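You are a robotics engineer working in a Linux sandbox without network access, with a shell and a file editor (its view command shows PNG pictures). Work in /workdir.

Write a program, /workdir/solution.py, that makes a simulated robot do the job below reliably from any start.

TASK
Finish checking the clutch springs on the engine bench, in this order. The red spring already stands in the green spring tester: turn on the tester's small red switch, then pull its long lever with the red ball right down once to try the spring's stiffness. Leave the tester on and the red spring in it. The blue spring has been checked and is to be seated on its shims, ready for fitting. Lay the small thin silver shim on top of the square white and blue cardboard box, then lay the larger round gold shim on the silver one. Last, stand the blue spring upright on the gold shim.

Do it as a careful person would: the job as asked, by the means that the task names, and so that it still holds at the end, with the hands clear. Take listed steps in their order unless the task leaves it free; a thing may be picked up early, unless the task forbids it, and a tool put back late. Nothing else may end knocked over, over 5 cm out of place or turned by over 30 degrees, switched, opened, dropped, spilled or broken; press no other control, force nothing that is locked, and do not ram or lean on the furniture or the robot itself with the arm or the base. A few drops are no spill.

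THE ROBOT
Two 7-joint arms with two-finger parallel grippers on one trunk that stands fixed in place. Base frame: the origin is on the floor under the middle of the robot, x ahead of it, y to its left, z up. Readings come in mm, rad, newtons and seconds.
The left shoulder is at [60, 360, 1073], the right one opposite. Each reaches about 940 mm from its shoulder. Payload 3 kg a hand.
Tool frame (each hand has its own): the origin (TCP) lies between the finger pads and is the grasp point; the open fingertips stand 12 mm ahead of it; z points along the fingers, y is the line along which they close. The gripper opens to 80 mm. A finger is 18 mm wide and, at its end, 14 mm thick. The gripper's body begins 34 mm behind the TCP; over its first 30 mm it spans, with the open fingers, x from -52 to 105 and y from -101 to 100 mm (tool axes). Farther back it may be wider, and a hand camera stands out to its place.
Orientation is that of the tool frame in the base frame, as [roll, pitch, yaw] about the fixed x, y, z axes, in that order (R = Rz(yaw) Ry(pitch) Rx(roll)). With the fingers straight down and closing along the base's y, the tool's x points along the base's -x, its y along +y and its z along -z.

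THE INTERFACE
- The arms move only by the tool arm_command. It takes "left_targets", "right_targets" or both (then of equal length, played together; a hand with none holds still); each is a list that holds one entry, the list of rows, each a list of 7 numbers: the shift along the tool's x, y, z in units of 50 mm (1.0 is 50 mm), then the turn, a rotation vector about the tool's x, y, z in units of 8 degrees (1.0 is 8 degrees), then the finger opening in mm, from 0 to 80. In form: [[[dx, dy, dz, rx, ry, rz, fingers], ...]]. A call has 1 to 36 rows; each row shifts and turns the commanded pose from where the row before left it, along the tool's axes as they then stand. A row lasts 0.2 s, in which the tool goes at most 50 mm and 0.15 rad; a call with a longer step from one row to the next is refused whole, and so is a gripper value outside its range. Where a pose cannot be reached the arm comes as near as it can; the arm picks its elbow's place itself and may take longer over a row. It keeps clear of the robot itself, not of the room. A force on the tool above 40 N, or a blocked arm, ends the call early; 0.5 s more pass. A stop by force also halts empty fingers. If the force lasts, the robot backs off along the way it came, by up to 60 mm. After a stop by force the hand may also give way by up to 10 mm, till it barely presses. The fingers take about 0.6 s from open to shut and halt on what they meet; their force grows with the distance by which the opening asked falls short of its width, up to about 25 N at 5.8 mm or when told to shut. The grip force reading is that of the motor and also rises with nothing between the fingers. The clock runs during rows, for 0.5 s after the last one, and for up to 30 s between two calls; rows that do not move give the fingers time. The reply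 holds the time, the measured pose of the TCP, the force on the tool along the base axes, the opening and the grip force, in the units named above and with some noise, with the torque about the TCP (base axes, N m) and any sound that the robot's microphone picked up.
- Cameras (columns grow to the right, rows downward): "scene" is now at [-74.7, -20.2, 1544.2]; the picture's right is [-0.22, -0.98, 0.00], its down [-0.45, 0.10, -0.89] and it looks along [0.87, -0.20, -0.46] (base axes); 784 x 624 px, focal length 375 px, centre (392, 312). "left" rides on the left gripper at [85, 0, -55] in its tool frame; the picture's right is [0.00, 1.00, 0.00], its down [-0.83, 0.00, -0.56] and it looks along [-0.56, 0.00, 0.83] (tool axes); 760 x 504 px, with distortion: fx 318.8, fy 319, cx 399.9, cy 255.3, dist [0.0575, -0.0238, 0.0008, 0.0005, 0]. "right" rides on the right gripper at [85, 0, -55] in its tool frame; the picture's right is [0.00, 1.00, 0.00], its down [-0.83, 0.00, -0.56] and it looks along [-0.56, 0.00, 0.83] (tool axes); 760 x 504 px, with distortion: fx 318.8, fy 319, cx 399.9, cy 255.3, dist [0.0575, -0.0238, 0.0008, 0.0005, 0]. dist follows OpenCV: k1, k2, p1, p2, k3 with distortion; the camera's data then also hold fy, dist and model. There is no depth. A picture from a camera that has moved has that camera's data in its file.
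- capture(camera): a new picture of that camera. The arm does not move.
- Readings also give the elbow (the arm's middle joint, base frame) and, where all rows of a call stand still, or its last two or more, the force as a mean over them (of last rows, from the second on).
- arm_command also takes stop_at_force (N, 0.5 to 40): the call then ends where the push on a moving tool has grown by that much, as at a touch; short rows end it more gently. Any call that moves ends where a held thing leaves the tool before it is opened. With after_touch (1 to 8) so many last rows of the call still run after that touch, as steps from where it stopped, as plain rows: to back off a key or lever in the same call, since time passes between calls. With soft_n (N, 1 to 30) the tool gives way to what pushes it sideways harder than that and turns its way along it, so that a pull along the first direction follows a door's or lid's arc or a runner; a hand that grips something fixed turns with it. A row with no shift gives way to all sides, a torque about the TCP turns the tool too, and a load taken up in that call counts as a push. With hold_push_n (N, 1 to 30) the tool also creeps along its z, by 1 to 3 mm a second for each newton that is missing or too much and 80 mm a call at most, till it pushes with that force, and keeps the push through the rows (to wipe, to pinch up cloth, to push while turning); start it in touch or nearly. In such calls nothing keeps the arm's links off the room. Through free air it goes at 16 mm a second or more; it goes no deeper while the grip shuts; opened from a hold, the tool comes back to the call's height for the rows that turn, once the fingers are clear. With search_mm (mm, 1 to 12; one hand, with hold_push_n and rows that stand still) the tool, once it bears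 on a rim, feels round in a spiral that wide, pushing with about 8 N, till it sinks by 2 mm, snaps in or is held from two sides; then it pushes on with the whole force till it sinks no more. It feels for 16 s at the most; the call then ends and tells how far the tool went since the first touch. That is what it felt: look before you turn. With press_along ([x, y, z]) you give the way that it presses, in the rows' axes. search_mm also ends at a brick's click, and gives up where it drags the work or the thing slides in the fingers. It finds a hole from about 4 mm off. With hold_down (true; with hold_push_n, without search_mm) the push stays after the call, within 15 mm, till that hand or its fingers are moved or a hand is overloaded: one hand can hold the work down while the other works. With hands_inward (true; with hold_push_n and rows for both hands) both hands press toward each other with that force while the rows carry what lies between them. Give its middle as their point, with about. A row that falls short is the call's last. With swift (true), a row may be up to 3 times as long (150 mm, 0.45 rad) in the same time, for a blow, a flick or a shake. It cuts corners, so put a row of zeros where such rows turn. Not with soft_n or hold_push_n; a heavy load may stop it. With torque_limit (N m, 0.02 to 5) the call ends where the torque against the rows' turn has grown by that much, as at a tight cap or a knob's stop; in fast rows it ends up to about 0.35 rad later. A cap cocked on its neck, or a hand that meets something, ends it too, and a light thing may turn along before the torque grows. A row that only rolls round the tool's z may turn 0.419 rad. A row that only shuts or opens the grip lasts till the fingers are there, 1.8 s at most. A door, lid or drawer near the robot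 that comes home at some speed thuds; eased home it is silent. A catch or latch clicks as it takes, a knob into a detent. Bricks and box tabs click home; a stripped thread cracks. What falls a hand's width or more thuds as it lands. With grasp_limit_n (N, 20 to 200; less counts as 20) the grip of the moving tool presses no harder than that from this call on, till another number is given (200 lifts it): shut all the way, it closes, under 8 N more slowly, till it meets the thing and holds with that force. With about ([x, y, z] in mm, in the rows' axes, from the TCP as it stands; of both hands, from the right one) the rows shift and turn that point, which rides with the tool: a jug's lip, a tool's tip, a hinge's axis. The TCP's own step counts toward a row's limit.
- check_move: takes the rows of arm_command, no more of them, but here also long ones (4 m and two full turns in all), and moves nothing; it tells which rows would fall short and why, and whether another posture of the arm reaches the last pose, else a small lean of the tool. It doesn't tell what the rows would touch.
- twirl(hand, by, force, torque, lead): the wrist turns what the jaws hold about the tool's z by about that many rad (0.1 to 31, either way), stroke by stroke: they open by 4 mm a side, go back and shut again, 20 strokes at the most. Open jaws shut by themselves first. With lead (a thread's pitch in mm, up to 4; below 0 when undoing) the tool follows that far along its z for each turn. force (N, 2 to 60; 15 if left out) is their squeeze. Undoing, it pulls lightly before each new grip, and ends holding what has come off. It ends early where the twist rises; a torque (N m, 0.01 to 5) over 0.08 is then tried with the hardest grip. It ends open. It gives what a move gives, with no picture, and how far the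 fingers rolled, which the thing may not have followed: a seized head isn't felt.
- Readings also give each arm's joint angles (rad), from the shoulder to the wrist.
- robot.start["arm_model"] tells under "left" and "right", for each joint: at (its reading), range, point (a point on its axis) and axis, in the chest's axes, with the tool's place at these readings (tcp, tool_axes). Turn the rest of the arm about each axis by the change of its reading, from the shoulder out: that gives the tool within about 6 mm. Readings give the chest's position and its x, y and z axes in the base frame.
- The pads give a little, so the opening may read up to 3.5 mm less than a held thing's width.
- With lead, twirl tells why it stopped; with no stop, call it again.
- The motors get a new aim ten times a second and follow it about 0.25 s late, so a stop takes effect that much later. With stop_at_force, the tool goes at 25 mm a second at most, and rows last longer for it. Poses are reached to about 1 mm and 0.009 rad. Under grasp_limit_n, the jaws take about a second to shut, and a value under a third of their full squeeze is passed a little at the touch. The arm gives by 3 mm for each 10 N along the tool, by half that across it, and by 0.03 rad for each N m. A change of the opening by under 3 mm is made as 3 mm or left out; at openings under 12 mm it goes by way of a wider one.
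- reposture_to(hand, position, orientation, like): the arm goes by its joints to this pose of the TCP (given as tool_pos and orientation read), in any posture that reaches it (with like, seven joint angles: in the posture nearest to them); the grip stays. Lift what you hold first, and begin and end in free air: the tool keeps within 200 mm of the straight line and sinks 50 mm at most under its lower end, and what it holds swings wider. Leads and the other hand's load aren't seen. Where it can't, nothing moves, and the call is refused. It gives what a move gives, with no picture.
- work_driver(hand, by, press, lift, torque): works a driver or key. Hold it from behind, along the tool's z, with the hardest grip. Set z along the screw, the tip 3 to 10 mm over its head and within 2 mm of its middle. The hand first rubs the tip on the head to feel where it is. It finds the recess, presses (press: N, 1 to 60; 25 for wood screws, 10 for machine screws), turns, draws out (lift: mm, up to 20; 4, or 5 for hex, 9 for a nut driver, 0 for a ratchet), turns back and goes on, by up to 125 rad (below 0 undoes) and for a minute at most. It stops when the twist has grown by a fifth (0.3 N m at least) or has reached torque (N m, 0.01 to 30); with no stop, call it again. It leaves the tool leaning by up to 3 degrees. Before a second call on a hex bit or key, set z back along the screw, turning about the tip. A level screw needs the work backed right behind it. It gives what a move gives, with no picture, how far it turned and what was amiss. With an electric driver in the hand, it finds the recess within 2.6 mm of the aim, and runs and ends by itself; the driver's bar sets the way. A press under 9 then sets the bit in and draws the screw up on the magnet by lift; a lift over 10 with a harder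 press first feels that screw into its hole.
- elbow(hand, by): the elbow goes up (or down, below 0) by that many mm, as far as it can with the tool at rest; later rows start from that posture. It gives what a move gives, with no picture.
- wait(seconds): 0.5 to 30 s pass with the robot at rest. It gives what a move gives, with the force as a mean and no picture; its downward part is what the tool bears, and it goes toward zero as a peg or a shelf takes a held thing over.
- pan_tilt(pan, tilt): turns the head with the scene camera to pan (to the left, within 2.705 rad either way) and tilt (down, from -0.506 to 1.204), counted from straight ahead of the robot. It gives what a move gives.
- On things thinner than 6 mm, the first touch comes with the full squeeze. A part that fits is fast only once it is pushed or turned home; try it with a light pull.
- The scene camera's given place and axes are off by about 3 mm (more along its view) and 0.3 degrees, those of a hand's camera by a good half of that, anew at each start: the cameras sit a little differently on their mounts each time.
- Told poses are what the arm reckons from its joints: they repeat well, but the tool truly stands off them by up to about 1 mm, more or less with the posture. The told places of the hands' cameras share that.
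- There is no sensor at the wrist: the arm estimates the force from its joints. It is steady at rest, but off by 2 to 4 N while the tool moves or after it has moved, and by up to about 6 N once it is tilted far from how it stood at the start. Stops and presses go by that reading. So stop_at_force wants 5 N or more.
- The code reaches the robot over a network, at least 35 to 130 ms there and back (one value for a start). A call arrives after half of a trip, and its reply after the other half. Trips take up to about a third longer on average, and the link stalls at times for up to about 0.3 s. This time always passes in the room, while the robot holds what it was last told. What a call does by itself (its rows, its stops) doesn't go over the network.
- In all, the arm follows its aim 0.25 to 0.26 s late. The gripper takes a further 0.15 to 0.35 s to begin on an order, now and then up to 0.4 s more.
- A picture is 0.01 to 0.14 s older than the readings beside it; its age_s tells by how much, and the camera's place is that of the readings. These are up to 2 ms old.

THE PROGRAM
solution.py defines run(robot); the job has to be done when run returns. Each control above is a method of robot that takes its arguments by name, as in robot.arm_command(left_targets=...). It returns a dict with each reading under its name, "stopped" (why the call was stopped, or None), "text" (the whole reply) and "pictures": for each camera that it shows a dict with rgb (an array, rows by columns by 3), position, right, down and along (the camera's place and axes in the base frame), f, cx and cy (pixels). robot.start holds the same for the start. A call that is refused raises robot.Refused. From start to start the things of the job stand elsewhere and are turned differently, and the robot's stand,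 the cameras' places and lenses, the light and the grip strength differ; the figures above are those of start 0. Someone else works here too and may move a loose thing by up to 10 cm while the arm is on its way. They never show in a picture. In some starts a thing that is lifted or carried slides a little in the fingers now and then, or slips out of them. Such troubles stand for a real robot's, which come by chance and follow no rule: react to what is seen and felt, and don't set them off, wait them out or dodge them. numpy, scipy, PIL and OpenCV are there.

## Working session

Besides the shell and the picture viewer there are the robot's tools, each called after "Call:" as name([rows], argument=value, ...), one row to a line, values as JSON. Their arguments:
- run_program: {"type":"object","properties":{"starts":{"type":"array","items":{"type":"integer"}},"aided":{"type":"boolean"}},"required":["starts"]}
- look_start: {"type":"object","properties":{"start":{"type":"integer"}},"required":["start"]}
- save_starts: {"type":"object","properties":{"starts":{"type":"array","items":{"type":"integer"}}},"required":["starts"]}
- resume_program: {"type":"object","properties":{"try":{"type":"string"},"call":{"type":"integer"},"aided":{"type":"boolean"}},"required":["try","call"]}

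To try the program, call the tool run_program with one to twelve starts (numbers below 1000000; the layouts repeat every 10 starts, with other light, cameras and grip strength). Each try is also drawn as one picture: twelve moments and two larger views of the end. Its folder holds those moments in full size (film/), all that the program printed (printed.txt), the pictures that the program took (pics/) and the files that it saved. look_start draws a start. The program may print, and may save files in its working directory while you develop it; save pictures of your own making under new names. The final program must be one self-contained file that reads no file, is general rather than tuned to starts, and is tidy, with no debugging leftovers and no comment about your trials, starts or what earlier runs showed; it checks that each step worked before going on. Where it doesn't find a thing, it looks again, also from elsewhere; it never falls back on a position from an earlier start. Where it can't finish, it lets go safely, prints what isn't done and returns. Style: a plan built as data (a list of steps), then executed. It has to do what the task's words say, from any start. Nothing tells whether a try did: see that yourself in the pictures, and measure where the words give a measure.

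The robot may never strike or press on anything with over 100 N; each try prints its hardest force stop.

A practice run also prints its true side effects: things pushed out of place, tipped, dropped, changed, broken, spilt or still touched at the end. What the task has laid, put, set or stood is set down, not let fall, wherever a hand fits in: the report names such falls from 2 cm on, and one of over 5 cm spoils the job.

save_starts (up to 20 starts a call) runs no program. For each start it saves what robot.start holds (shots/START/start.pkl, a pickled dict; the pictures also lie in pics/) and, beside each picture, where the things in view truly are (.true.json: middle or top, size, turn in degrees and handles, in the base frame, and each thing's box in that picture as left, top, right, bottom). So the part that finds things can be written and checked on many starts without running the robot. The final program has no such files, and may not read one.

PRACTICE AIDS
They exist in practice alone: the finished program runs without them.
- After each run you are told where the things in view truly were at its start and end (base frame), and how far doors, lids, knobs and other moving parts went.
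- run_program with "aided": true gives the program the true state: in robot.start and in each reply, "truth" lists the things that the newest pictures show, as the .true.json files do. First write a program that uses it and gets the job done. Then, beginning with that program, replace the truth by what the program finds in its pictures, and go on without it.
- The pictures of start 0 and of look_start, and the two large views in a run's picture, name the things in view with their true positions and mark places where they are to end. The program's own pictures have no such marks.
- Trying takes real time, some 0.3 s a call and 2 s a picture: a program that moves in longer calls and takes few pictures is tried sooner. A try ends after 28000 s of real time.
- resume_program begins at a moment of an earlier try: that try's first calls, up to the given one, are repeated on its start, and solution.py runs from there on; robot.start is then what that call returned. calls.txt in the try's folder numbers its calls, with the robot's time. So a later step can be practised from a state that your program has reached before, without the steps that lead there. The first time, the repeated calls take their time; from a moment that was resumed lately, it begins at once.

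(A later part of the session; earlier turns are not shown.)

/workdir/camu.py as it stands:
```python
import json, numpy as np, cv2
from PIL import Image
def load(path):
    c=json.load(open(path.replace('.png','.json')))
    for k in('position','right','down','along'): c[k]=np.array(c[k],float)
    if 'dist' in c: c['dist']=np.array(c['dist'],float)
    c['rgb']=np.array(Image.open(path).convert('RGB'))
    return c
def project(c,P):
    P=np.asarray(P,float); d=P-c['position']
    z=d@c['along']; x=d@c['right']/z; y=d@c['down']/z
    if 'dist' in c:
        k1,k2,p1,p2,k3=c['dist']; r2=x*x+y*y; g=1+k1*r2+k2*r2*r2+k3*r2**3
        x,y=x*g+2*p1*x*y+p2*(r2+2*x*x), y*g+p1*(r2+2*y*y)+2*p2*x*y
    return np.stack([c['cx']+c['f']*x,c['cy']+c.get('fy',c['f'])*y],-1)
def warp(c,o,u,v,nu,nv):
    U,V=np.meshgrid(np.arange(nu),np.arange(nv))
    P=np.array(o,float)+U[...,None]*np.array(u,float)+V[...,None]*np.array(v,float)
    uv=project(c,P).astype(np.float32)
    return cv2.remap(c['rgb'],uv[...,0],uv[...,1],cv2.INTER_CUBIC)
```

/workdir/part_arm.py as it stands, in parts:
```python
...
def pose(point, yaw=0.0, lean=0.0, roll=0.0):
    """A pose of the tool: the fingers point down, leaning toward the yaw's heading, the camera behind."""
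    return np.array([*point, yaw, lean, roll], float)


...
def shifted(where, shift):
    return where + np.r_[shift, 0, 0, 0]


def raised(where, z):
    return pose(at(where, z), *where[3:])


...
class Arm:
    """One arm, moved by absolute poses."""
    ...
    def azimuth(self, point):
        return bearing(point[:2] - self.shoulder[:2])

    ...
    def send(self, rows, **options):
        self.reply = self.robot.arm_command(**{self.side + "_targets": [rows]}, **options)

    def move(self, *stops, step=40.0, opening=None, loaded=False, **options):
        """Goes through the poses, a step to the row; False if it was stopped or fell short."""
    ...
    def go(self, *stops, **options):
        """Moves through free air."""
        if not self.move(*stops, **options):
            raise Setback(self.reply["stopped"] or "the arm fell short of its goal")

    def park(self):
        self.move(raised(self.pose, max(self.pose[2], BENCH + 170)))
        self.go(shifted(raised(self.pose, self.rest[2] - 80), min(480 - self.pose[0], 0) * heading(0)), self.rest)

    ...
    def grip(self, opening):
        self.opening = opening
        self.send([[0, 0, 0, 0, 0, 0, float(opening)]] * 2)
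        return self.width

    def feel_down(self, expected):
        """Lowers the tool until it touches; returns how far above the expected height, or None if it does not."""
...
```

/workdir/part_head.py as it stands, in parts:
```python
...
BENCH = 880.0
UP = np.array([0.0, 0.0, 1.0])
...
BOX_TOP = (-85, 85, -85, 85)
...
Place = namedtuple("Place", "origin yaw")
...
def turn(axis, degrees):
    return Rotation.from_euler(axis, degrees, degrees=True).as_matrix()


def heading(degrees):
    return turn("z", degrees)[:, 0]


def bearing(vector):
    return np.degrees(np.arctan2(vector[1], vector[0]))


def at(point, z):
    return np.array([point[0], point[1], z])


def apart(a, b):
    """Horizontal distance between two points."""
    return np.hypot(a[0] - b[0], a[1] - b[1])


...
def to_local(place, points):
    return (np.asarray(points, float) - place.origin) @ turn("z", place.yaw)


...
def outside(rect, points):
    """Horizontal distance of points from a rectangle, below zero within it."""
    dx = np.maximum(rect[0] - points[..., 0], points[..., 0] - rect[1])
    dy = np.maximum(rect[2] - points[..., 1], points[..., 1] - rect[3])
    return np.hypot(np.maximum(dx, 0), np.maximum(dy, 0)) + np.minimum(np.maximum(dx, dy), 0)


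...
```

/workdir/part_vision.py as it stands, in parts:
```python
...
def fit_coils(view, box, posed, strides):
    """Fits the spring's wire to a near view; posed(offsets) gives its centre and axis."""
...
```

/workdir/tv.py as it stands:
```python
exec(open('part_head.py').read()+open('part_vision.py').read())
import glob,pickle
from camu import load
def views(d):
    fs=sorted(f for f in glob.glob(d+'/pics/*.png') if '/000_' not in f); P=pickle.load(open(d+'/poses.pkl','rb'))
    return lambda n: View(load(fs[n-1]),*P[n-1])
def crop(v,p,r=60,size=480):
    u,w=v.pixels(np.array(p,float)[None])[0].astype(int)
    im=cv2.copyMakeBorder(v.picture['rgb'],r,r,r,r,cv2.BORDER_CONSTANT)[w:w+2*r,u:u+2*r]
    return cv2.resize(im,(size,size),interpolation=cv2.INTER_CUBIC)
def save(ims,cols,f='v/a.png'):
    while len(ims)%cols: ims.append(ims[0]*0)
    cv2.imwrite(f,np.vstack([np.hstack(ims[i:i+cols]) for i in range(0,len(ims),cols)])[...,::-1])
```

View /workdir/v/a.png

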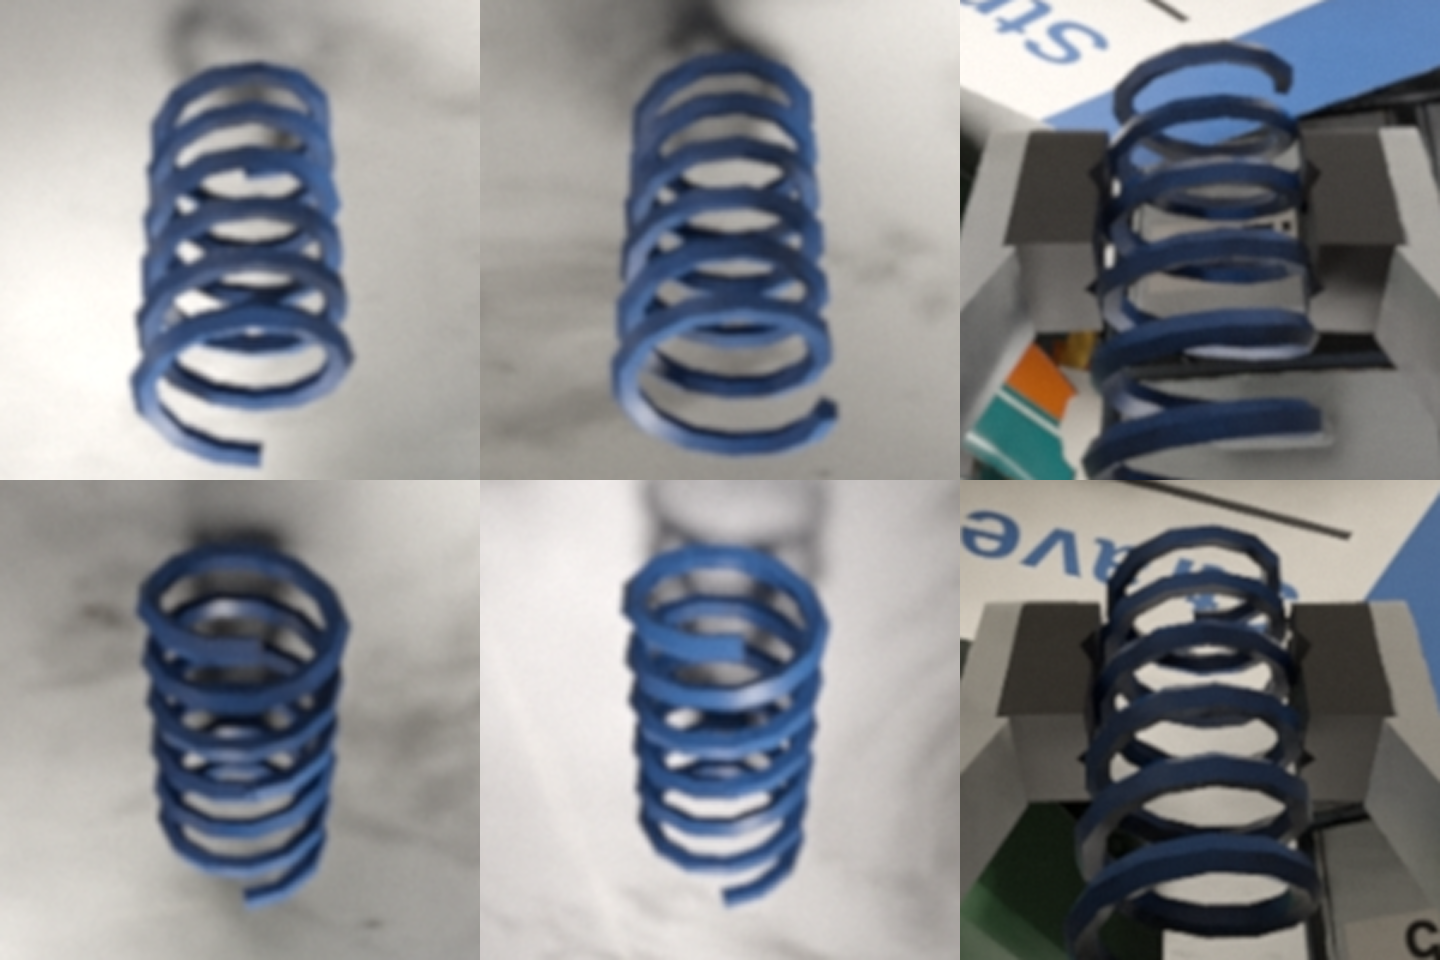

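```bash
cd /workdir && ls runs/015_start32/pics/*.png | grep -v /000_ | sed -n '26p'; cat > exp3.py <<'E'

np.set_printoptions(precision=1, suppress=True, linewidth=200)
def run(robot):
    L=Arm(robot,'left'); L.pose=pose(L.position,-98,15); L.opening=54
    r=robot.capture(camera='left'); T={t['name']:t for t in r['truth'] if t['centre'][1]>100 and t['centre'][0]<700}
    lo,up=np.array(T['clutch spring']['centre']),np.array(T['upper coils']['centre']); print(T['clutch spring'],T['upper coils'])
    c=(lo+up)/2; a=(up-lo)/25
    for off in (-16,16,-12,12,0,-22,22):
        g=pose(at(c+a*off,BENCH+16),-98,0)
        L.go(raised(g,BENCH+45),step=15); L.go(g,step=8); out=[]
        for lim in (200,30,25,20):
            L.opening=0; L.send([[0,0,0,0,0,0,0.]]*2,grasp_limit_n=lim); out.append((L.width,L.reply['left_grip_force'])); L.grip(34)
        L.send([[0,0,0,0,0,0,34.]],grasp_limit_n=200)
        print(off,out); L.go(raised(g,BENCH+45),step=15)
E
cat part_head.py part_vision.py part_arm.py exp3.py > solution.py
```

```text
runs/015_start32/pics/157_left.png
```

```bash
cd /workdir && ls runs/015_start32/pics/*.png | tail -6 | xargs -n1 basename | tr '\n' ' '; grep -n capture runs/015_start32/calls.txt | tail -6; tail -1 runs/015_start32/calls.txt
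```

```text
145_left.png 157_left.png 172_left.png 174_left.png 181_left.png 188_left.png 118:118 210.7 s capture
129:129 229.4 s capture
142:142 255.2 s capture
144:144 258.0 s capture
150:150 267.5 s capture
157:157 276.9 s capture
161 285.1 s arm_command
```

Call:
resume_program(try="015_start32", call=129, aided=true)

```text
start 32: the program ran to its end; ended at 343 s after 85 calls; force stops 0; side effects: clutch spring tipped; picture: runs/016_start32/film.png
truly, at the start (base frame, mm): spring tester switch middle [768.0, -170.0, 902.0], turned to 0.0 degrees (shut 0.0, open 90.0); spring tester lever middle [872.0, -165.0, 1183.0], turned to -0.0 degrees (shut 0.0, open 80.0); 2.00 mm valve shim middle [642.0, 123.0, 881.0], turned 145.0 degrees; clutch kit box middle [786.0, 119.0, 905.0], turned -158.0 degrees; ride height shim middle [680.0, 421.0, 883.0], turned 107.0 degrees; clutch spring middle [530.0, -69.0, 892.0], turned -10.0 degrees
truly, at the end (base frame, mm): spring tester switch middle [768.0, -170.0, 902.0], turned to 90.0 degrees (shut 0.0, open 90.0); spring tester lever middle [872.0, -165.0, 1183.0], turned to -0.0 degrees (shut 0.0, open 80.0); clutch kit box middle [786.0, 119.0, 905.0], turned -158.0 degrees; ride height shim middle [791.0, 119.0, 935.0], turned 81.0 degrees; clutch spring middle [617.0, 269.0, 892.0], turned -98.0 degrees; upper coils middle [620.0, 294.0, 892.0], slid to -0.0 (shut 0.0, open 14.0); valves drawer middle [687.0, 285.0, 724.0], slid to 0.0 (shut 0.0, open 377.0); inlet valve middle [588.0, 352.0, 721.0], turned -86.0 degrees; ink pad middle [790.0, 480.0, 888.0], turned -90.0 degrees; job card pad middle [600.0, 560.0, 884.0], turned -94.0 degrees; inlet valve middle [585.0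, 482.0, 721.0], turned -90.0 degrees; buckets drawer middle [687.0, 285.0, 638.0], slid to 0.0 (shut 0.0, open 377.0); rubber stamp middle [800.0, 610.0, 919.0], turned -90.0 degrees; cams drawer middle [687.0, 285.0, 551.0], slid to 0.0 (shut 0.0, open 377.0); 2.15 drawer middle [1042.0, 281.0, 908.0], slid to -0.0 (shut 0.0, open 115.0); cylinder head middle [633.0, -470.0, 925.0], turned 98.0 degrees
truly, parts that move: spring tester switch turns from 0 (shut) to 90 (open) degrees: 0 at the start, 0 to 90 on the way, 90 at the end; spring tester lever turns from 0 (shut) to 80 (open) degrees: -0 at the start, -0 to 73.1 on the way, -0 at the end; upper coils slides from 0 (shut) to 14 (open) mm: -0 at the start, -0 to 14 on the way, -0 at the end; spring tester ram slides from 0 (shut) to 55 (open) mm: -0 at the start, -0 to 50.2 on the way, -0 at the end; keys drawer slides from 0 (shut) to 377 (open) mm: 0 at the start, 0 to 0 on the way, 0 at the end; spanners drawer slides from 0 (shut) to 377 (open) mm: 0 at the start, 0 to 0 on the way, 0 at the end; 2.55 drawer slides from 0 (shut) to 115 (open) mm: -0 at the start, -0 to -0 on the way, -0 at the end; 2.25 drawer slides from 0 (shut) to 115 (open) mm: -0 at the start, -0 to -0 on the way, -0 at the end
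{'name': 'clutch spring', 'centre': [616.0, 271.0, 892.0], 'size': [25.0, 25.0, 25.0], 'yaw': -98.0, 'tilt': 90, 'foot_top_z': [880.0, 905.0], 'handles': [[617.0, 275.0, 892.0]]} {'name': 'upper coils', 'centre': [620.0, 296.0, 892.0], 'moves': 'slides', 'axis': [-0.14, -0.99, 0.0], 'now': -0.0, 'shut_open': [0.0, 14.0]}
-16 [(24.4, 44.8), (24.6, 26.5), (24.6, 21.9), (24.6, 16.5)]
16 [(24.4, 45.2), (24.6, 26.9), (24.6, 22.0), (24.6, 18.1)]
-12 [(24.4, 44.9), (24.6, 27.0), (24.6, 22.0), (24.6, 17.1)]
12 [(24.4, 45.0), (24.6, 25.8), (24.6, 22.2), (24.6, 17.6)]
0 [(24.6, 45.2), (24.8, 26.6), (24.8, 22.2), (24.8, 17.6)]
-22 [(24.4, 45.2), (24.6, 26.9), (24.6, 22.1), (24.6, 17.5)]
22 [(24.4, 45.0), (24.5, 27.1), (24.6, 22.2), (24.6, 18.1)]
```

```bash
cd /workdir && cat > exp4.py <<'E'

np.set_printoptions(precision=1, suppress=True, linewidth=200)
def run(robot):
    L=Arm(robot,'left'); L.park()
    L.go(pose([500,0,1150],0,8))
    def tr(n='clutch spring'):
        r=robot.capture(camera='left')
        return min([t for t in r['truth'] if t['name']==n],key=lambda t:t['centre'][0])
    for ang in (22,25,26.5,28,30,32,35):
        for k in range(3):
            t=tr(); c=np.array(t['centre']); yaw=L.azimuth(c); yaw+=(t['yaw']-yaw+45)%90-45
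            L.go(raised(L.pose,1000),pose(at(c,1000),yaw,-10),pose(at(c,960),yaw,-10),opening=54)
            if apart(tr()['centre'],c)<3: break
        g=pose(at(c,BENCH+27),yaw,-10); L.go(g,step=10); L.grip(0)
        edge=at(c,BENCH)-12.5*heading(yaw); R=turn('z',yaw)@turn('y',-ang)@turn('z',-yaw)
        h=pose(edge+R@(g[:3]-edge),yaw,-10+ang)
        L.go(shifted(g,5*UP),shifted(h,5*UP),step=5); gap=L.feel_down(h[2]); a=tr()['tilt']
        L.grip(54); robot.wait(seconds=1); t=tr(); print(ang,'gap',gap,'tilt held',a,'after',t['tilt'])
        L.go(raised(L.pose,1000))
        if t['tilt']>45: break
E
cat part_head.py part_vision.py part_arm.py exp4.py > solution.py
```

```text
(no output)
```

Call:
run_program(starts=[2], aided=true)

```text
start 2: the program ran to its end; ended at 79 s after 63 calls; force stops 0; side effects: clutch spring tipped; clutch spring on the floor; picture: runs/017_start2/film.png
truly, at the start (base frame, mm): spring tester switch middle [768.0, -170.0, 902.0], turned to 0.0 degrees (shut 0.0, open 90.0); spring tester lever middle [872.0, -165.0, 1183.0], turned to -0.0 degrees (shut 0.0, open 80.0); 2.00 mm valve shim middle [642.0, 123.0, 881.0], turned 145.0 degrees; clutch kit box middle [786.0, 119.0, 905.0], turned -158.0 degrees; ride height shim middle [680.0, 421.0, 883.0], turned 107.0 degrees; clutch spring middle [530.0, -69.0, 892.0], turned -10.0 degrees
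truly, at the end (base frame, mm): spring tester switch middle [768.0, -170.0, 902.0], turned to 0.0 degrees (shut 0.0, open 90.0); spring tester lever middle [872.0, -165.0, 1183.0], turned to -0.0 degrees (shut 0.0, open 80.0); 2.00 mm valve shim middle [642.0, 123.0, 881.0], turned 145.0 degrees; clutch kit box middle [786.0, 119.0, 905.0], turned -158.0 degrees; ride height shim middle [680.0, 421.0, 883.0], turned 107.0 degrees; clutch spring middle [259.0, 25.0, 38.0], turned -106.0 degrees; 4 mm hex key middle [620.0, -126.0, 715.0], turned -95.0 degrees; exhaust valve middle [580.0, 96.0, 719.0], turned -93.0 degrees; upper coils middle [880.0, -120.0, 967.0], slid to -0.0 (shut 0.0, open 14.0); clutch spring middle [880.0, -120.0, 942.0], turned 90.0 degrees; spring tester ram middle [880.0, -120.0, 1069.0], slid to -0.0 (shut 0.0, open 55.0); keys drawer middle [687.0, -285.0, 724.0], slid to 0.0 (shut 0.0, open 377.0); cylinder head middle [633.0, -469.0, 925.0], turned 98.0 degrees
truly, parts that move: spring tester switch turns from 0 (shut) to 90 (open) degrees: 0 at the start, 0 to 0 on the way, 0 at the end; spring tester lever turns from 0 (shut) to 80 (open) degrees: -0 at the start, -0 to -0 on the way, -0 at the end; upper coils slides from 0 (shut) to 14 (open) mm: -0 at the start, -0 to 0.1 on the way, -0 at the end; spring tester ram slides from 0 (shut) to 55 (open) mm: -0 at the start, -0 to -0 on the way, -0 at the end; keys drawer slides from 0 (shut) to 377 (open) mm: 0 at the start, 0 to 0 on the way, 0 at the end; spanners drawer slides from 0 (shut) to 377 (open) mm: 0 at the start, 0 to 0 on the way, 0 at the end; valves drawer slides from 0 (shut) to 377 (open) mm: 0 at the start, 0 to 0 on the way, 0 at the end; gauges drawer slides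 from 0 (shut) to 377 (open) mm: 0 at the start, 0 to 0 on the way, 0 at the end
22 gap -0.716546491002191 tilt held 22 after 0
25 gap -0.05303852174824897 tilt held 25 after 0
26.5 gap -0.4407004271273536 tilt held 27 after 0
28 gap 0.2920204579853589 tilt held 28 after 0
30 gap -0.4326859021798555 tilt held 30 after 144
```

```bash
cd /workdir && cat > exp5.py <<'E'

np.set_printoptions(precision=1, suppress=True, linewidth=200)
import pickle
def run(robot):
    L=Arm(robot,'left'); L.pose=pose(L.position,-98,15); L.opening=54
    def tr():
        r=robot.capture(camera='left'); T={t['name']:t for t in r['truth'] if t['centre'][1]>100 and t['centre'][0]<700}
        return np.array(T['clutch spring']['centre']),np.array(T['upper coils']['centre']),T['clutch spring']['tilt']
    def tilt_test(ang,lean=-42):
        lo,up,_=tr(); c=(lo+up)/2; yaw=bearing(up-lo); yaw=(yaw+188)%180-188; D=heading(yaw)
        g=pose(at(c,BENCH+17)+8*D,yaw,lean)
        L.go(raised(L.pose,980),raised(g,980),raised(g,935),opening=54); L.go(g,step=8); L.grip(0)
        edge=at(c,BENCH)-25*D; R=turn('z',yaw)@turn('y',-(90-ang))@turn('z',-yaw)
        h=pose(edge+R@(g[:3]-edge),yaw,lean+90-ang)
        L.go(shifted(g,10*UP),shifted(h,10*UP),step=15); gap=L.feel_down(h[2]); a=tr()[2]
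        L.grip(54); L.go(shifted(L.pose,55*UP),step=10); lo2,up2,t=tr(); print(ang,'gap %.1f'%gap,'held',a,'after',t,(lo2+up2)/2-c,flush=True)
        return t
    for ang in (26.7,26.7,26,25.3,24.6,24,23):
        if tilt_test(ang)>120: break
E
cat part_head.py part_vision.py part_arm.py exp5.py > solution.py
```

```text
(no output)
```

Call:
resume_program(try="015_start32", call=129, aided=true)

```text
start 32: the program crashed; ended at 255 s after 17 calls; force stops 0; side effects: clutch spring tipped; picture: runs/018_start32/film.png
truly, at the start (base frame, mm): spring tester switch middle [768.0, -170.0, 902.0], turned to 0.0 degrees (shut 0.0, open 90.0); spring tester lever middle [872.0, -165.0, 1183.0], turned to -0.0 degrees (shut 0.0, open 80.0); 2.00 mm valve shim middle [642.0, 123.0, 881.0], turned 145.0 degrees; clutch kit box middle [786.0, 119.0, 905.0], turned -158.0 degrees; ride height shim middle [680.0, 421.0, 883.0], turned 107.0 degrees; clutch spring middle [530.0, -69.0, 892.0], turned -10.0 degrees
truly, at the end (base frame, mm): spring tester switch middle [768.0, -170.0, 902.0], turned to 90.0 degrees (shut 0.0, open 90.0); spring tester lever middle [872.0, -165.0, 1183.0], turned to -0.0 degrees (shut 0.0, open 80.0); clutch kit box middle [786.0, 119.0, 905.0], turned -158.0 degrees; ride height shim middle [791.0, 119.0, 935.0], turned 81.0 degrees; clutch spring middle [616.0, 277.0, 892.0], turned -103.0 degrees; upper coils middle [622.0, 301.0, 892.0], slid to -0.0 (shut 0.0, open 14.0); valves drawer middle [687.0, 285.0, 724.0], slid to 0.0 (shut 0.0, open 377.0); inlet valve middle [588.0, 352.0, 721.0], turned -86.0 degrees; ink pad middle [790.0, 480.0, 888.0], turned -90.0 degrees; job card pad middle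 [600.0, 560.0, 884.0], turned -94.0 degrees; inlet valve middle [585.0, 482.0, 721.0], turned -90.0 degrees; buckets drawer middle [687.0, 285.0, 638.0], slid to 0.0 (shut 0.0, open 377.0); rubber stamp middle [800.0, 610.0, 919.0], turned -90.0 degrees; cams drawer middle [687.0, 285.0, 551.0], slid to 0.0 (shut 0.0, open 377.0); 2.15 drawer middle [1042.0, 281.0, 908.0], slid to -0.0 (shut 0.0, open 115.0); cylinder head middle [633.0, -470.0, 925.0], turned 98.0 degrees
truly, parts that move: spring tester switch turns from 0 (shut) to 90 (open) degrees: 0 at the start, 0 to 90 on the way, 90 at the end; spring tester lever turns from 0 (shut) to 80 (open) degrees: -0 at the start, -0 to -0 on the way, -0 at the end; upper coils slides from 0 (shut) to 14 (open) mm: -0 at the start, -0 to -0 on the way, -0 at the end; valves drawer slides from 0 (shut) to 377 (open) mm: 0 at the start, 0 to 0 on the way, 0 at the end; buckets drawer slides from 0 (shut) to 377 (open) mm: 0 at the start, 0 to 0 on the way, 0 at the end; cams drawer slides from 0 (shut) to 377 (open) mm: 0 at the start, 0 to 0 on the way, 0 at the end; 2.45 drawer slides from 0 (shut) to 115 (open) mm: -0 at the start, -0 to -0 on the way, -0 at the end; 2.15 drawer slides from 0 (shut) to 115 (open) mm: -0 at the start, -0 to -0 on the way, -0 at the end
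26.7 gap 4.2 held 146 after 90 [ 0.  -3.5  0. ]
Traceback (most recent call last):
  File "solution.py", line 668, in run
    if tilt_test(ang)>120: break
       ~~~~~~~~~^^^^^
  File "solution.py", line 664, in tilt_test
    L.go(shifted(g,10*UP),shifted(h,10*UP),step=15); gap=L.feel_down(h[2]); a=tr()[2]
    ~~~~^^^^^^^^^^^^^^^^^^^^^^^^^^^^^^^^^^^^^^^^^^^
  File "solution.py", line 605, in go
    raise Setback(self.reply["stopped"] or "the arm fell short of its goal")
<run_path>.Setback: stopped in row 10 (left hand): the held thing left the tool; the commanded pose is now the measured one
```

```bash
cd /workdir && cat > exp6.py <<'E'

np.set_printoptions(precision=1, suppress=True, linewidth=200)
import pickle
def run(robot):
    L=Arm(robot,'left'); L.park(); P=[]; X=[]
    def tr(n='clutch spring'):
        r=robot.capture(camera='left'); P.append((L.position,L.rotation,L.width)); pickle.dump(P,open('poses.pkl','wb'))
        T=[t for t in r['truth'] if t['name']==n and t['centre'][0]<800]
        return min(T,key=lambda t:t['centre'][0]) if T else None
    L.go(pose([500,20,1150],0,8)); b=tr('clutch kit box'); box=Place(at(b['centre'],BENCH),b['yaw']); home=np.array(tr()['centre'])
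    for d,dx,lean in ((0,0,0),(8,3,15),(16,0,8),(24,-3,15),(31,0,0),(0,-4,15)):
      try:
        for k in range(3):
            t=tr(); c=np.array(t['centre']); yaw=L.azimuth(c); yaw+=(t['yaw']-yaw+45)%90-45
            L.go(raised(L.pose,1000),pose(at(c,1000),yaw,lean),pose(at(c,960),yaw,lean),opening=54)
            if apart(tr()['centre'],c)<3: break
        if t['tilt']>10: break
        g=pose(at(c,BENCH+23+d)+dx*heading(yaw),yaw,lean); L.go(g,step=10); L.grip(0)
        z=BENCH+95; u=(box.origin-c)*[1,1,0]; u/=np.linalg.norm(u)
        s=[k for k in range(0,400,5) if outside(BOX_TOP,to_local(box,c+k*u))<50][0]
        L.go(raised(g,z),pose(at(c+s*u,z),L.azimuth(box.origin),lean),step=30); t=tr()
        X.append((len(P),d,t,tuple(box))); pickle.dump(X,open('x.pkl','wb'))
        L.go(raised(g,z),shifted(g,5*UP),step=30); L.feel_down(g[2]); L.grip(54); L.go(raised(g,1000))
      except Setback as e:
        print(d,e); L.grip(54); L.move(raised(L.pose,1000))
E
cat part_head.py part_vision.py part_arm.py exp6.py > solution.py
```

```text
(no output)
```

Call:
run_program(starts=[3,8,10], aided=true)

```text
start 3: the program ran to its end; ended at 96 s after 71 calls; force stops 0; side effects: none; picture: runs/019_start3/film.png
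truly, at the start (base frame, mm): spring tester switch middle [718.0, -170.0, 902.0], turned to 0.0 degrees (shut 0.0, open 90.0); spring tester lever middle [822.0, -165.0, 1183.0], turned to -0.0 degrees (shut 0.0, open 80.0); 2.00 mm valve shim middle [605.0, 195.0, 881.0], turned 164.0 degrees; clutch kit box middle [752.0, 109.0, 905.0], turned 20.0 degrees; ride height shim middle [646.0, 377.0, 883.0], turned 118.0 degrees; clutch spring middle [587.0, -89.0, 892.0], turned 43.0 degrees
truly, at the end (base frame, mm): spring tester switch middle [718.0, -170.0, 902.0], turned to 0.0 degrees (shut 0.0, open 90.0); spring tester lever middle [822.0, -165.0, 1183.0], turned to -0.0 degrees (shut 0.0, open 80.0); 2.00 mm valve shim middle [605.0, 195.0, 881.0], turned 164.0 degrees; clutch kit box middle [752.0, 109.0, 905.0], turned 20.0 degrees; ride height shim middle [646.0, 377.0, 883.0], turned 118.0 degrees; clutch spring middle [589.0, -91.0, 892.0], turned 43.0 degrees; upper coils middle [589.0, -91.0, 917.0], slid to -0.0 (shut 0.0, open 14.0); upper coils middle [830.0, -120.0, 967.0], slid to -0.0 (shut 0.0, open 14.0); clutch spring middle [830.0, -120.0, 942.0], turned 90.0 degrees; spring tester ram middle [830.0, -120.0, 1069.0], slid to -0.0 (shut 0.0, open 55.0); keys drawer middle [637.0, -285.0, 724.0], slid to 0.0 (shut 0.0, open 377.0); cylinder head middle [583.0, -470.0, 925.0], turned 98.0 degrees; spanners drawer middle [637.0, -285.0, 638.0], slid to 0.0 (shut 0.0, open 377.0); 2.55 drawer middle [992.0, 84.0, 981.0], slid to -0.0 (shut 0.0, open 115.0); 2.85 drawer middle [992.0, 84.0, 1054.0], slid to -0.0 (shut 0.0, open 115.0)
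truly, parts that move: spring tester switch turns from 0 (shut) to 90 (open) degrees: 0 at the start, 0 to 0 on the way, 0 at the end; spring tester lever turns from 0 (shut) to 80 (open) degrees: -0 at the start, -0 to -0 on the way, -0 at the end; upper coils slides from 0 (shut) to 14 (open) mm: -0 at the start, -0 to 0.1 on the way, -0 at the end; spring tester ram slides from 0 (shut) to 55 (open) mm: -0 at the start, -0 to -0 on the way, -0 at the end; keys drawer slides from 0 (shut) to 377 (open) mm: 0 at the start, 0 to 0 on the way, 0 at the end; spanners drawer slides from 0 (shut) to 377 (open) mm: 0 at the start, 0 to 0 on the way, 0 at the end; 2.55 drawer slides from 0 (shut) to 115 (open) mm: -0 at the start, -0 to -0 on the way, -0 at the end; 2.25 drawer slides from 0 (shut) to 115 (open) mm: -0 at the start, -0 to -0 on the way, -0 at the end

start 8: the program ran to its end; ended at 97 s after 71 calls; force stops 0; side effects: none; picture: runs/019_start8/film.png
truly, at the start (base frame, mm): spring tester switch middle [718.0, -220.0, 902.0], turned to 0.0 degrees (shut 0.0, open 90.0); spring tester lever middle [822.0, -215.0, 1183.0], turned to -0.0 degrees (shut 0.0, open 80.0); 2.00 mm valve shim middle [588.0, 105.0, 881.0], turned -72.0 degrees; clutch kit box middle [781.0, 56.0, 905.0], turned 24.0 degrees; ride height shim middle [658.0, 229.0, 883.0], turned 92.0 degrees; clutch spring middle [654.0, -162.0, 892.0], turned 131.0 degrees
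truly, at the end (base frame, mm): spring tester switch middle [718.0, -220.0, 902.0], turned to 0.0 degrees (shut 0.0, open 90.0); spring tester lever middle [822.0, -215.0, 1183.0], turned to -0.0 degrees (shut 0.0, open 80.0); 2.00 mm valve shim middle [588.0, 105.0, 881.0], turned -72.0 degrees; clutch kit box middle [781.0, 56.0, 905.0], turned 24.0 degrees; ride height shim middle [658.0, 229.0, 883.0], turned 92.0 degrees; clutch spring middle [656.0, -164.0, 892.0], turned 132.0 degrees; upper coils middle [656.0, -164.0, 917.0], slid to -0.0 (shut 0.0, open 14.0); upper coils middle [830.0, -170.0, 967.0], slid to -0.0 (shut 0.0, open 14.0); clutch spring middle [830.0, -170.0, 942.0], turned 90.0 degrees; spring tester ram middle [830.0, -170.0, 1069.0], slid to -0.0 (shut 0.0, open 55.0); keys drawer middle [637.0, -335.0, 724.0], slid to 0.0 (shut 0.0, open 377.0); cylinder head middle [583.0, -519.0, 925.0], turned 98.0 degrees; 2.55 drawer middle [992.0, 34.0, 981.0], slid to -0.0 (shut 0.0, open 115.0); 2.85 drawer middle [992.0, 34.0, 1054.0], slid to -0.0 (shut 0.0, open 115.0); 2.25 drawer middle [992.0, 34.0, 908.0], slid to -0.0 (shut 0.0, open 115.0); spanners drawer middle [637.0, -335.0, 638.0], slid to 0.0 (shut 0.0, open 377.0)
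truly, parts that move: spring tester switch turns from 0 (shut) to 90 (open) degrees: 0 at the start, 0 to 0 on the way, 0 at the end; spring tester lever turns from 0 (shut) to 80 (open) degrees: -0 at the start, -0 to -0 on the way, -0 at the end; upper coils slides from 0 (shut) to 14 (open) mm: -0 at the start, -0 to -0 on the way, -0 at the end; spring tester ram slides from 0 (shut) to 55 (open) mm: -0 at the start, -0 to -0 on the way, -0 at the end; keys drawer slides from 0 (shut) to 377 (open) mm: 0 at the start, 0 to 0 on the way, 0 at the end; spanners drawer slides from 0 (shut) to 377 (open) mm: 0 at the start, 0 to 0 on the way, 0 at the end; 2.55 drawer slides from 0 (shut) to 115 (open) mm: -0 at the start, -0 to -0 on the way, -0 at the end; 2.25 drawer slides from 0 (shut) to 115 (open) mm: -0 at the start, -0 to -0 on the way, -0 at the end

start 10: the program ran to its end; ended at 101 s after 71 calls; force stops 0; side effects: none; picture: runs/019_start10/film.png
truly, at the start (base frame, mm): spring tester switch middle [718.0, -220.0, 902.0], turned to 0.0 degrees (shut 0.0, open 90.0); spring tester lever middle [822.0, -215.0, 1183.0], turned to -0.0 degrees (shut 0.0, open 80.0); 2.00 mm valve shim middle [636.0, 173.0, 881.0], turned -163.0 degrees; clutch kit box middle [691.0, -5.0, 905.0], turned 118.0 degrees; ride height shim middle [533.0, -55.0, 883.0], turned 40.0 degrees; clutch spring middle [513.0, -182.0, 892.0], turned -101.0 degrees
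truly, at the end (base frame, mm): spring tester switch middle [718.0, -220.0, 902.0], turned to 0.0 degrees (shut 0.0, open 90.0); spring tester lever middle [822.0, -215.0, 1183.0], turned to -0.0 degrees (shut 0.0, open 80.0); 2.00 mm valve shim middle [636.0, 173.0, 881.0], turned -163.0 degrees; clutch kit box middle [691.0, -5.0, 905.0], turned 118.0 degrees; ride height shim middle [533.0, -55.0, 883.0], turned 40.0 degrees; clutch spring middle [514.0, -183.0, 892.0], turned -100.0 degrees; upper coils middle [514.0, -183.0, 917.0], slid to -0.0 (shut 0.0, open 14.0); upper coils middle [830.0, -170.0, 967.0], slid to -0.0 (shut 0.0, open 14.0); clutch spring middle [830.0, -170.0, 942.0], turned 90.0 degrees; spring tester ram middle [830.0, -170.0, 1069.0], slid to -0.0 (shut 0.0, open 55.0); keys drawer middle [637.0, -335.0, 724.0], slid to 0.0 (shut 0.0, open 377.0); cylinder head middle [583.0, -520.0, 925.0], turned 98.0 degrees; exhaust valve middle [530.0, 46.0, 719.0], turned -93.0 degrees; spanners drawer middle [637.0, -335.0, 638.0], slid to 0.0 (shut 0.0, open 377.0)
truly, parts that move: spring tester switch turns from 0 (shut) to 90 (open) degrees: 0 at the start, 0 to 0 on the way, 0 at the end; spring tester lever turns from 0 (shut) to 80 (open) degrees: -0 at the start, -0 to -0 on the way, -0 at the end; upper coils slides from 0 (shut) to 14 (open) mm: -0 at the start, -0 to -0 on the way, -0 at the end; spring tester ram slides from 0 (shut) to 55 (open) mm: -0 at the start, -0 to -0 on the way, -0 at the end; keys drawer slides from 0 (shut) to 377 (open) mm: 0 at the start, 0 to 0 on the way, 0 at the end; spanners drawer slides from 0 (shut) to 377 (open) mm: 0 at the start, 0 to 0 on the way, 0 at the end; gauges drawer slides from 0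 (shut) to 377 (open) mm: 0 at the start, 0 to 0 on the way, 0 at the end; 2.55 drawer slides from 0 (shut) to 115 (open) mm: -0 at the start, -0 to -0 on the way, -0 at the end
```

```bash
cd /workdir && cat > t_slide.py <<'E'
from tv import *
import time
np.set_printoptions(precision=1, suppress=True, linewidth=200)
ims=[]
for s in (3,8,10):
    d=f'runs/019_start{s}'; V=views(d); P=pickle.load(open(d+'/poses.pkl','rb'))
    for n,dd,t,box in pickle.load(open(d+'/x.pkl','rb')):
        v=V(n); tcp,R,w=P[n-1]; box=Place(*box); true=np.array(t['centre'])+12.5*UP; c0=tcp+2*UP
        t0=time.time(); out=[]
        for z in (0,10,20,30):
            f=fit_coils(v,box,lambda p:(c0-z*UP+at(R@at(p,0),0),UP),[4,1]); out.append(f)
        b=max(out,key=lambda f:f.score)
        print(s,'slid %4.1f'%(c0-true)[2],' '.join('%.2f'%f.score for f in out),'best',round((c0-b.centre)[2]),'xerr',(R.T@at(b.centre-true,0))[:2],'%.1fs'%(time.time()-t0))
        ims.append(cv2.resize(v.picture['rgb'][230:504,280:520],None,fx=1,fy=1))
save(ims,6)
E
python3 t_slide.py
```

```text
3 slid -0.2 0.73 0.53 0.45 0.37 best 0 xerr [-2.  -0.4] 0.6s
3 slid  8.0 0.57 0.64 0.51 0.39 best 10 xerr [-3.6 -0. ] 0.5s
3 slid 16.4 0.44 0.63 0.65 0.50 best 20 xerr [-2.2 -0.2] 0.6s
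3 slid 24.7 0.38 0.49 0.71 0.64 best 20 xerr [-0.6  0.9] 0.5s
3 slid 30.0 0.46 0.50 0.59 0.74 best 30 xerr [-1.   0.4] 0.5s
3 slid  0.4 0.69 0.53 0.45 0.34 best 0 xerr [-2.2  0.5] 0.6s
8 slid -0.4 0.63 0.51 0.44 0.52 best 0 xerr [0.8 1.5] 0.6s
8 slid  8.2 0.60 0.68 0.53 0.40 best 10 xerr [-1.5  1.2] 0.5s
8 slid 16.5 0.48 0.68 0.65 0.54 best 10 xerr [1.8 1.1] 0.6s
8 slid 23.6 0.41 0.55 0.78 0.60 best 20 xerr [2.1 1.5] 0.6s
8 slid 31.1 0.42 0.51 0.64 0.81 best 30 xerr [-0.8  1.3] 0.6s
8 slid -0.7 0.71 0.55 0.47 0.38 best 0 xerr [-0.4  1.2] 0.6s
10 slid -0.8 0.67 0.45 0.43 0.45 best 0 xerr [-3.4 -2.3] 0.7s
10 slid  7.7 0.50 0.51 0.52 0.39 best 20 xerr [-8.6 -1.1] 0.6s
10 slid 15.7 0.45 0.62 0.65 0.50 best 20 xerr [-4.6 -1.4] 0.6s
10 slid 23.8 0.41 0.42 0.66 0.61 best 20 xerr [-2.3 -1.9] 0.6s
10 slid 29.9 0.37 0.43 0.59 0.77 best 30 xerr [-1.5 -2.2] 0.6s
10 slid  0.3 0.60 0.48 0.48 0.40 best 0 xerr [-3.  -2.5] 0.7s
```

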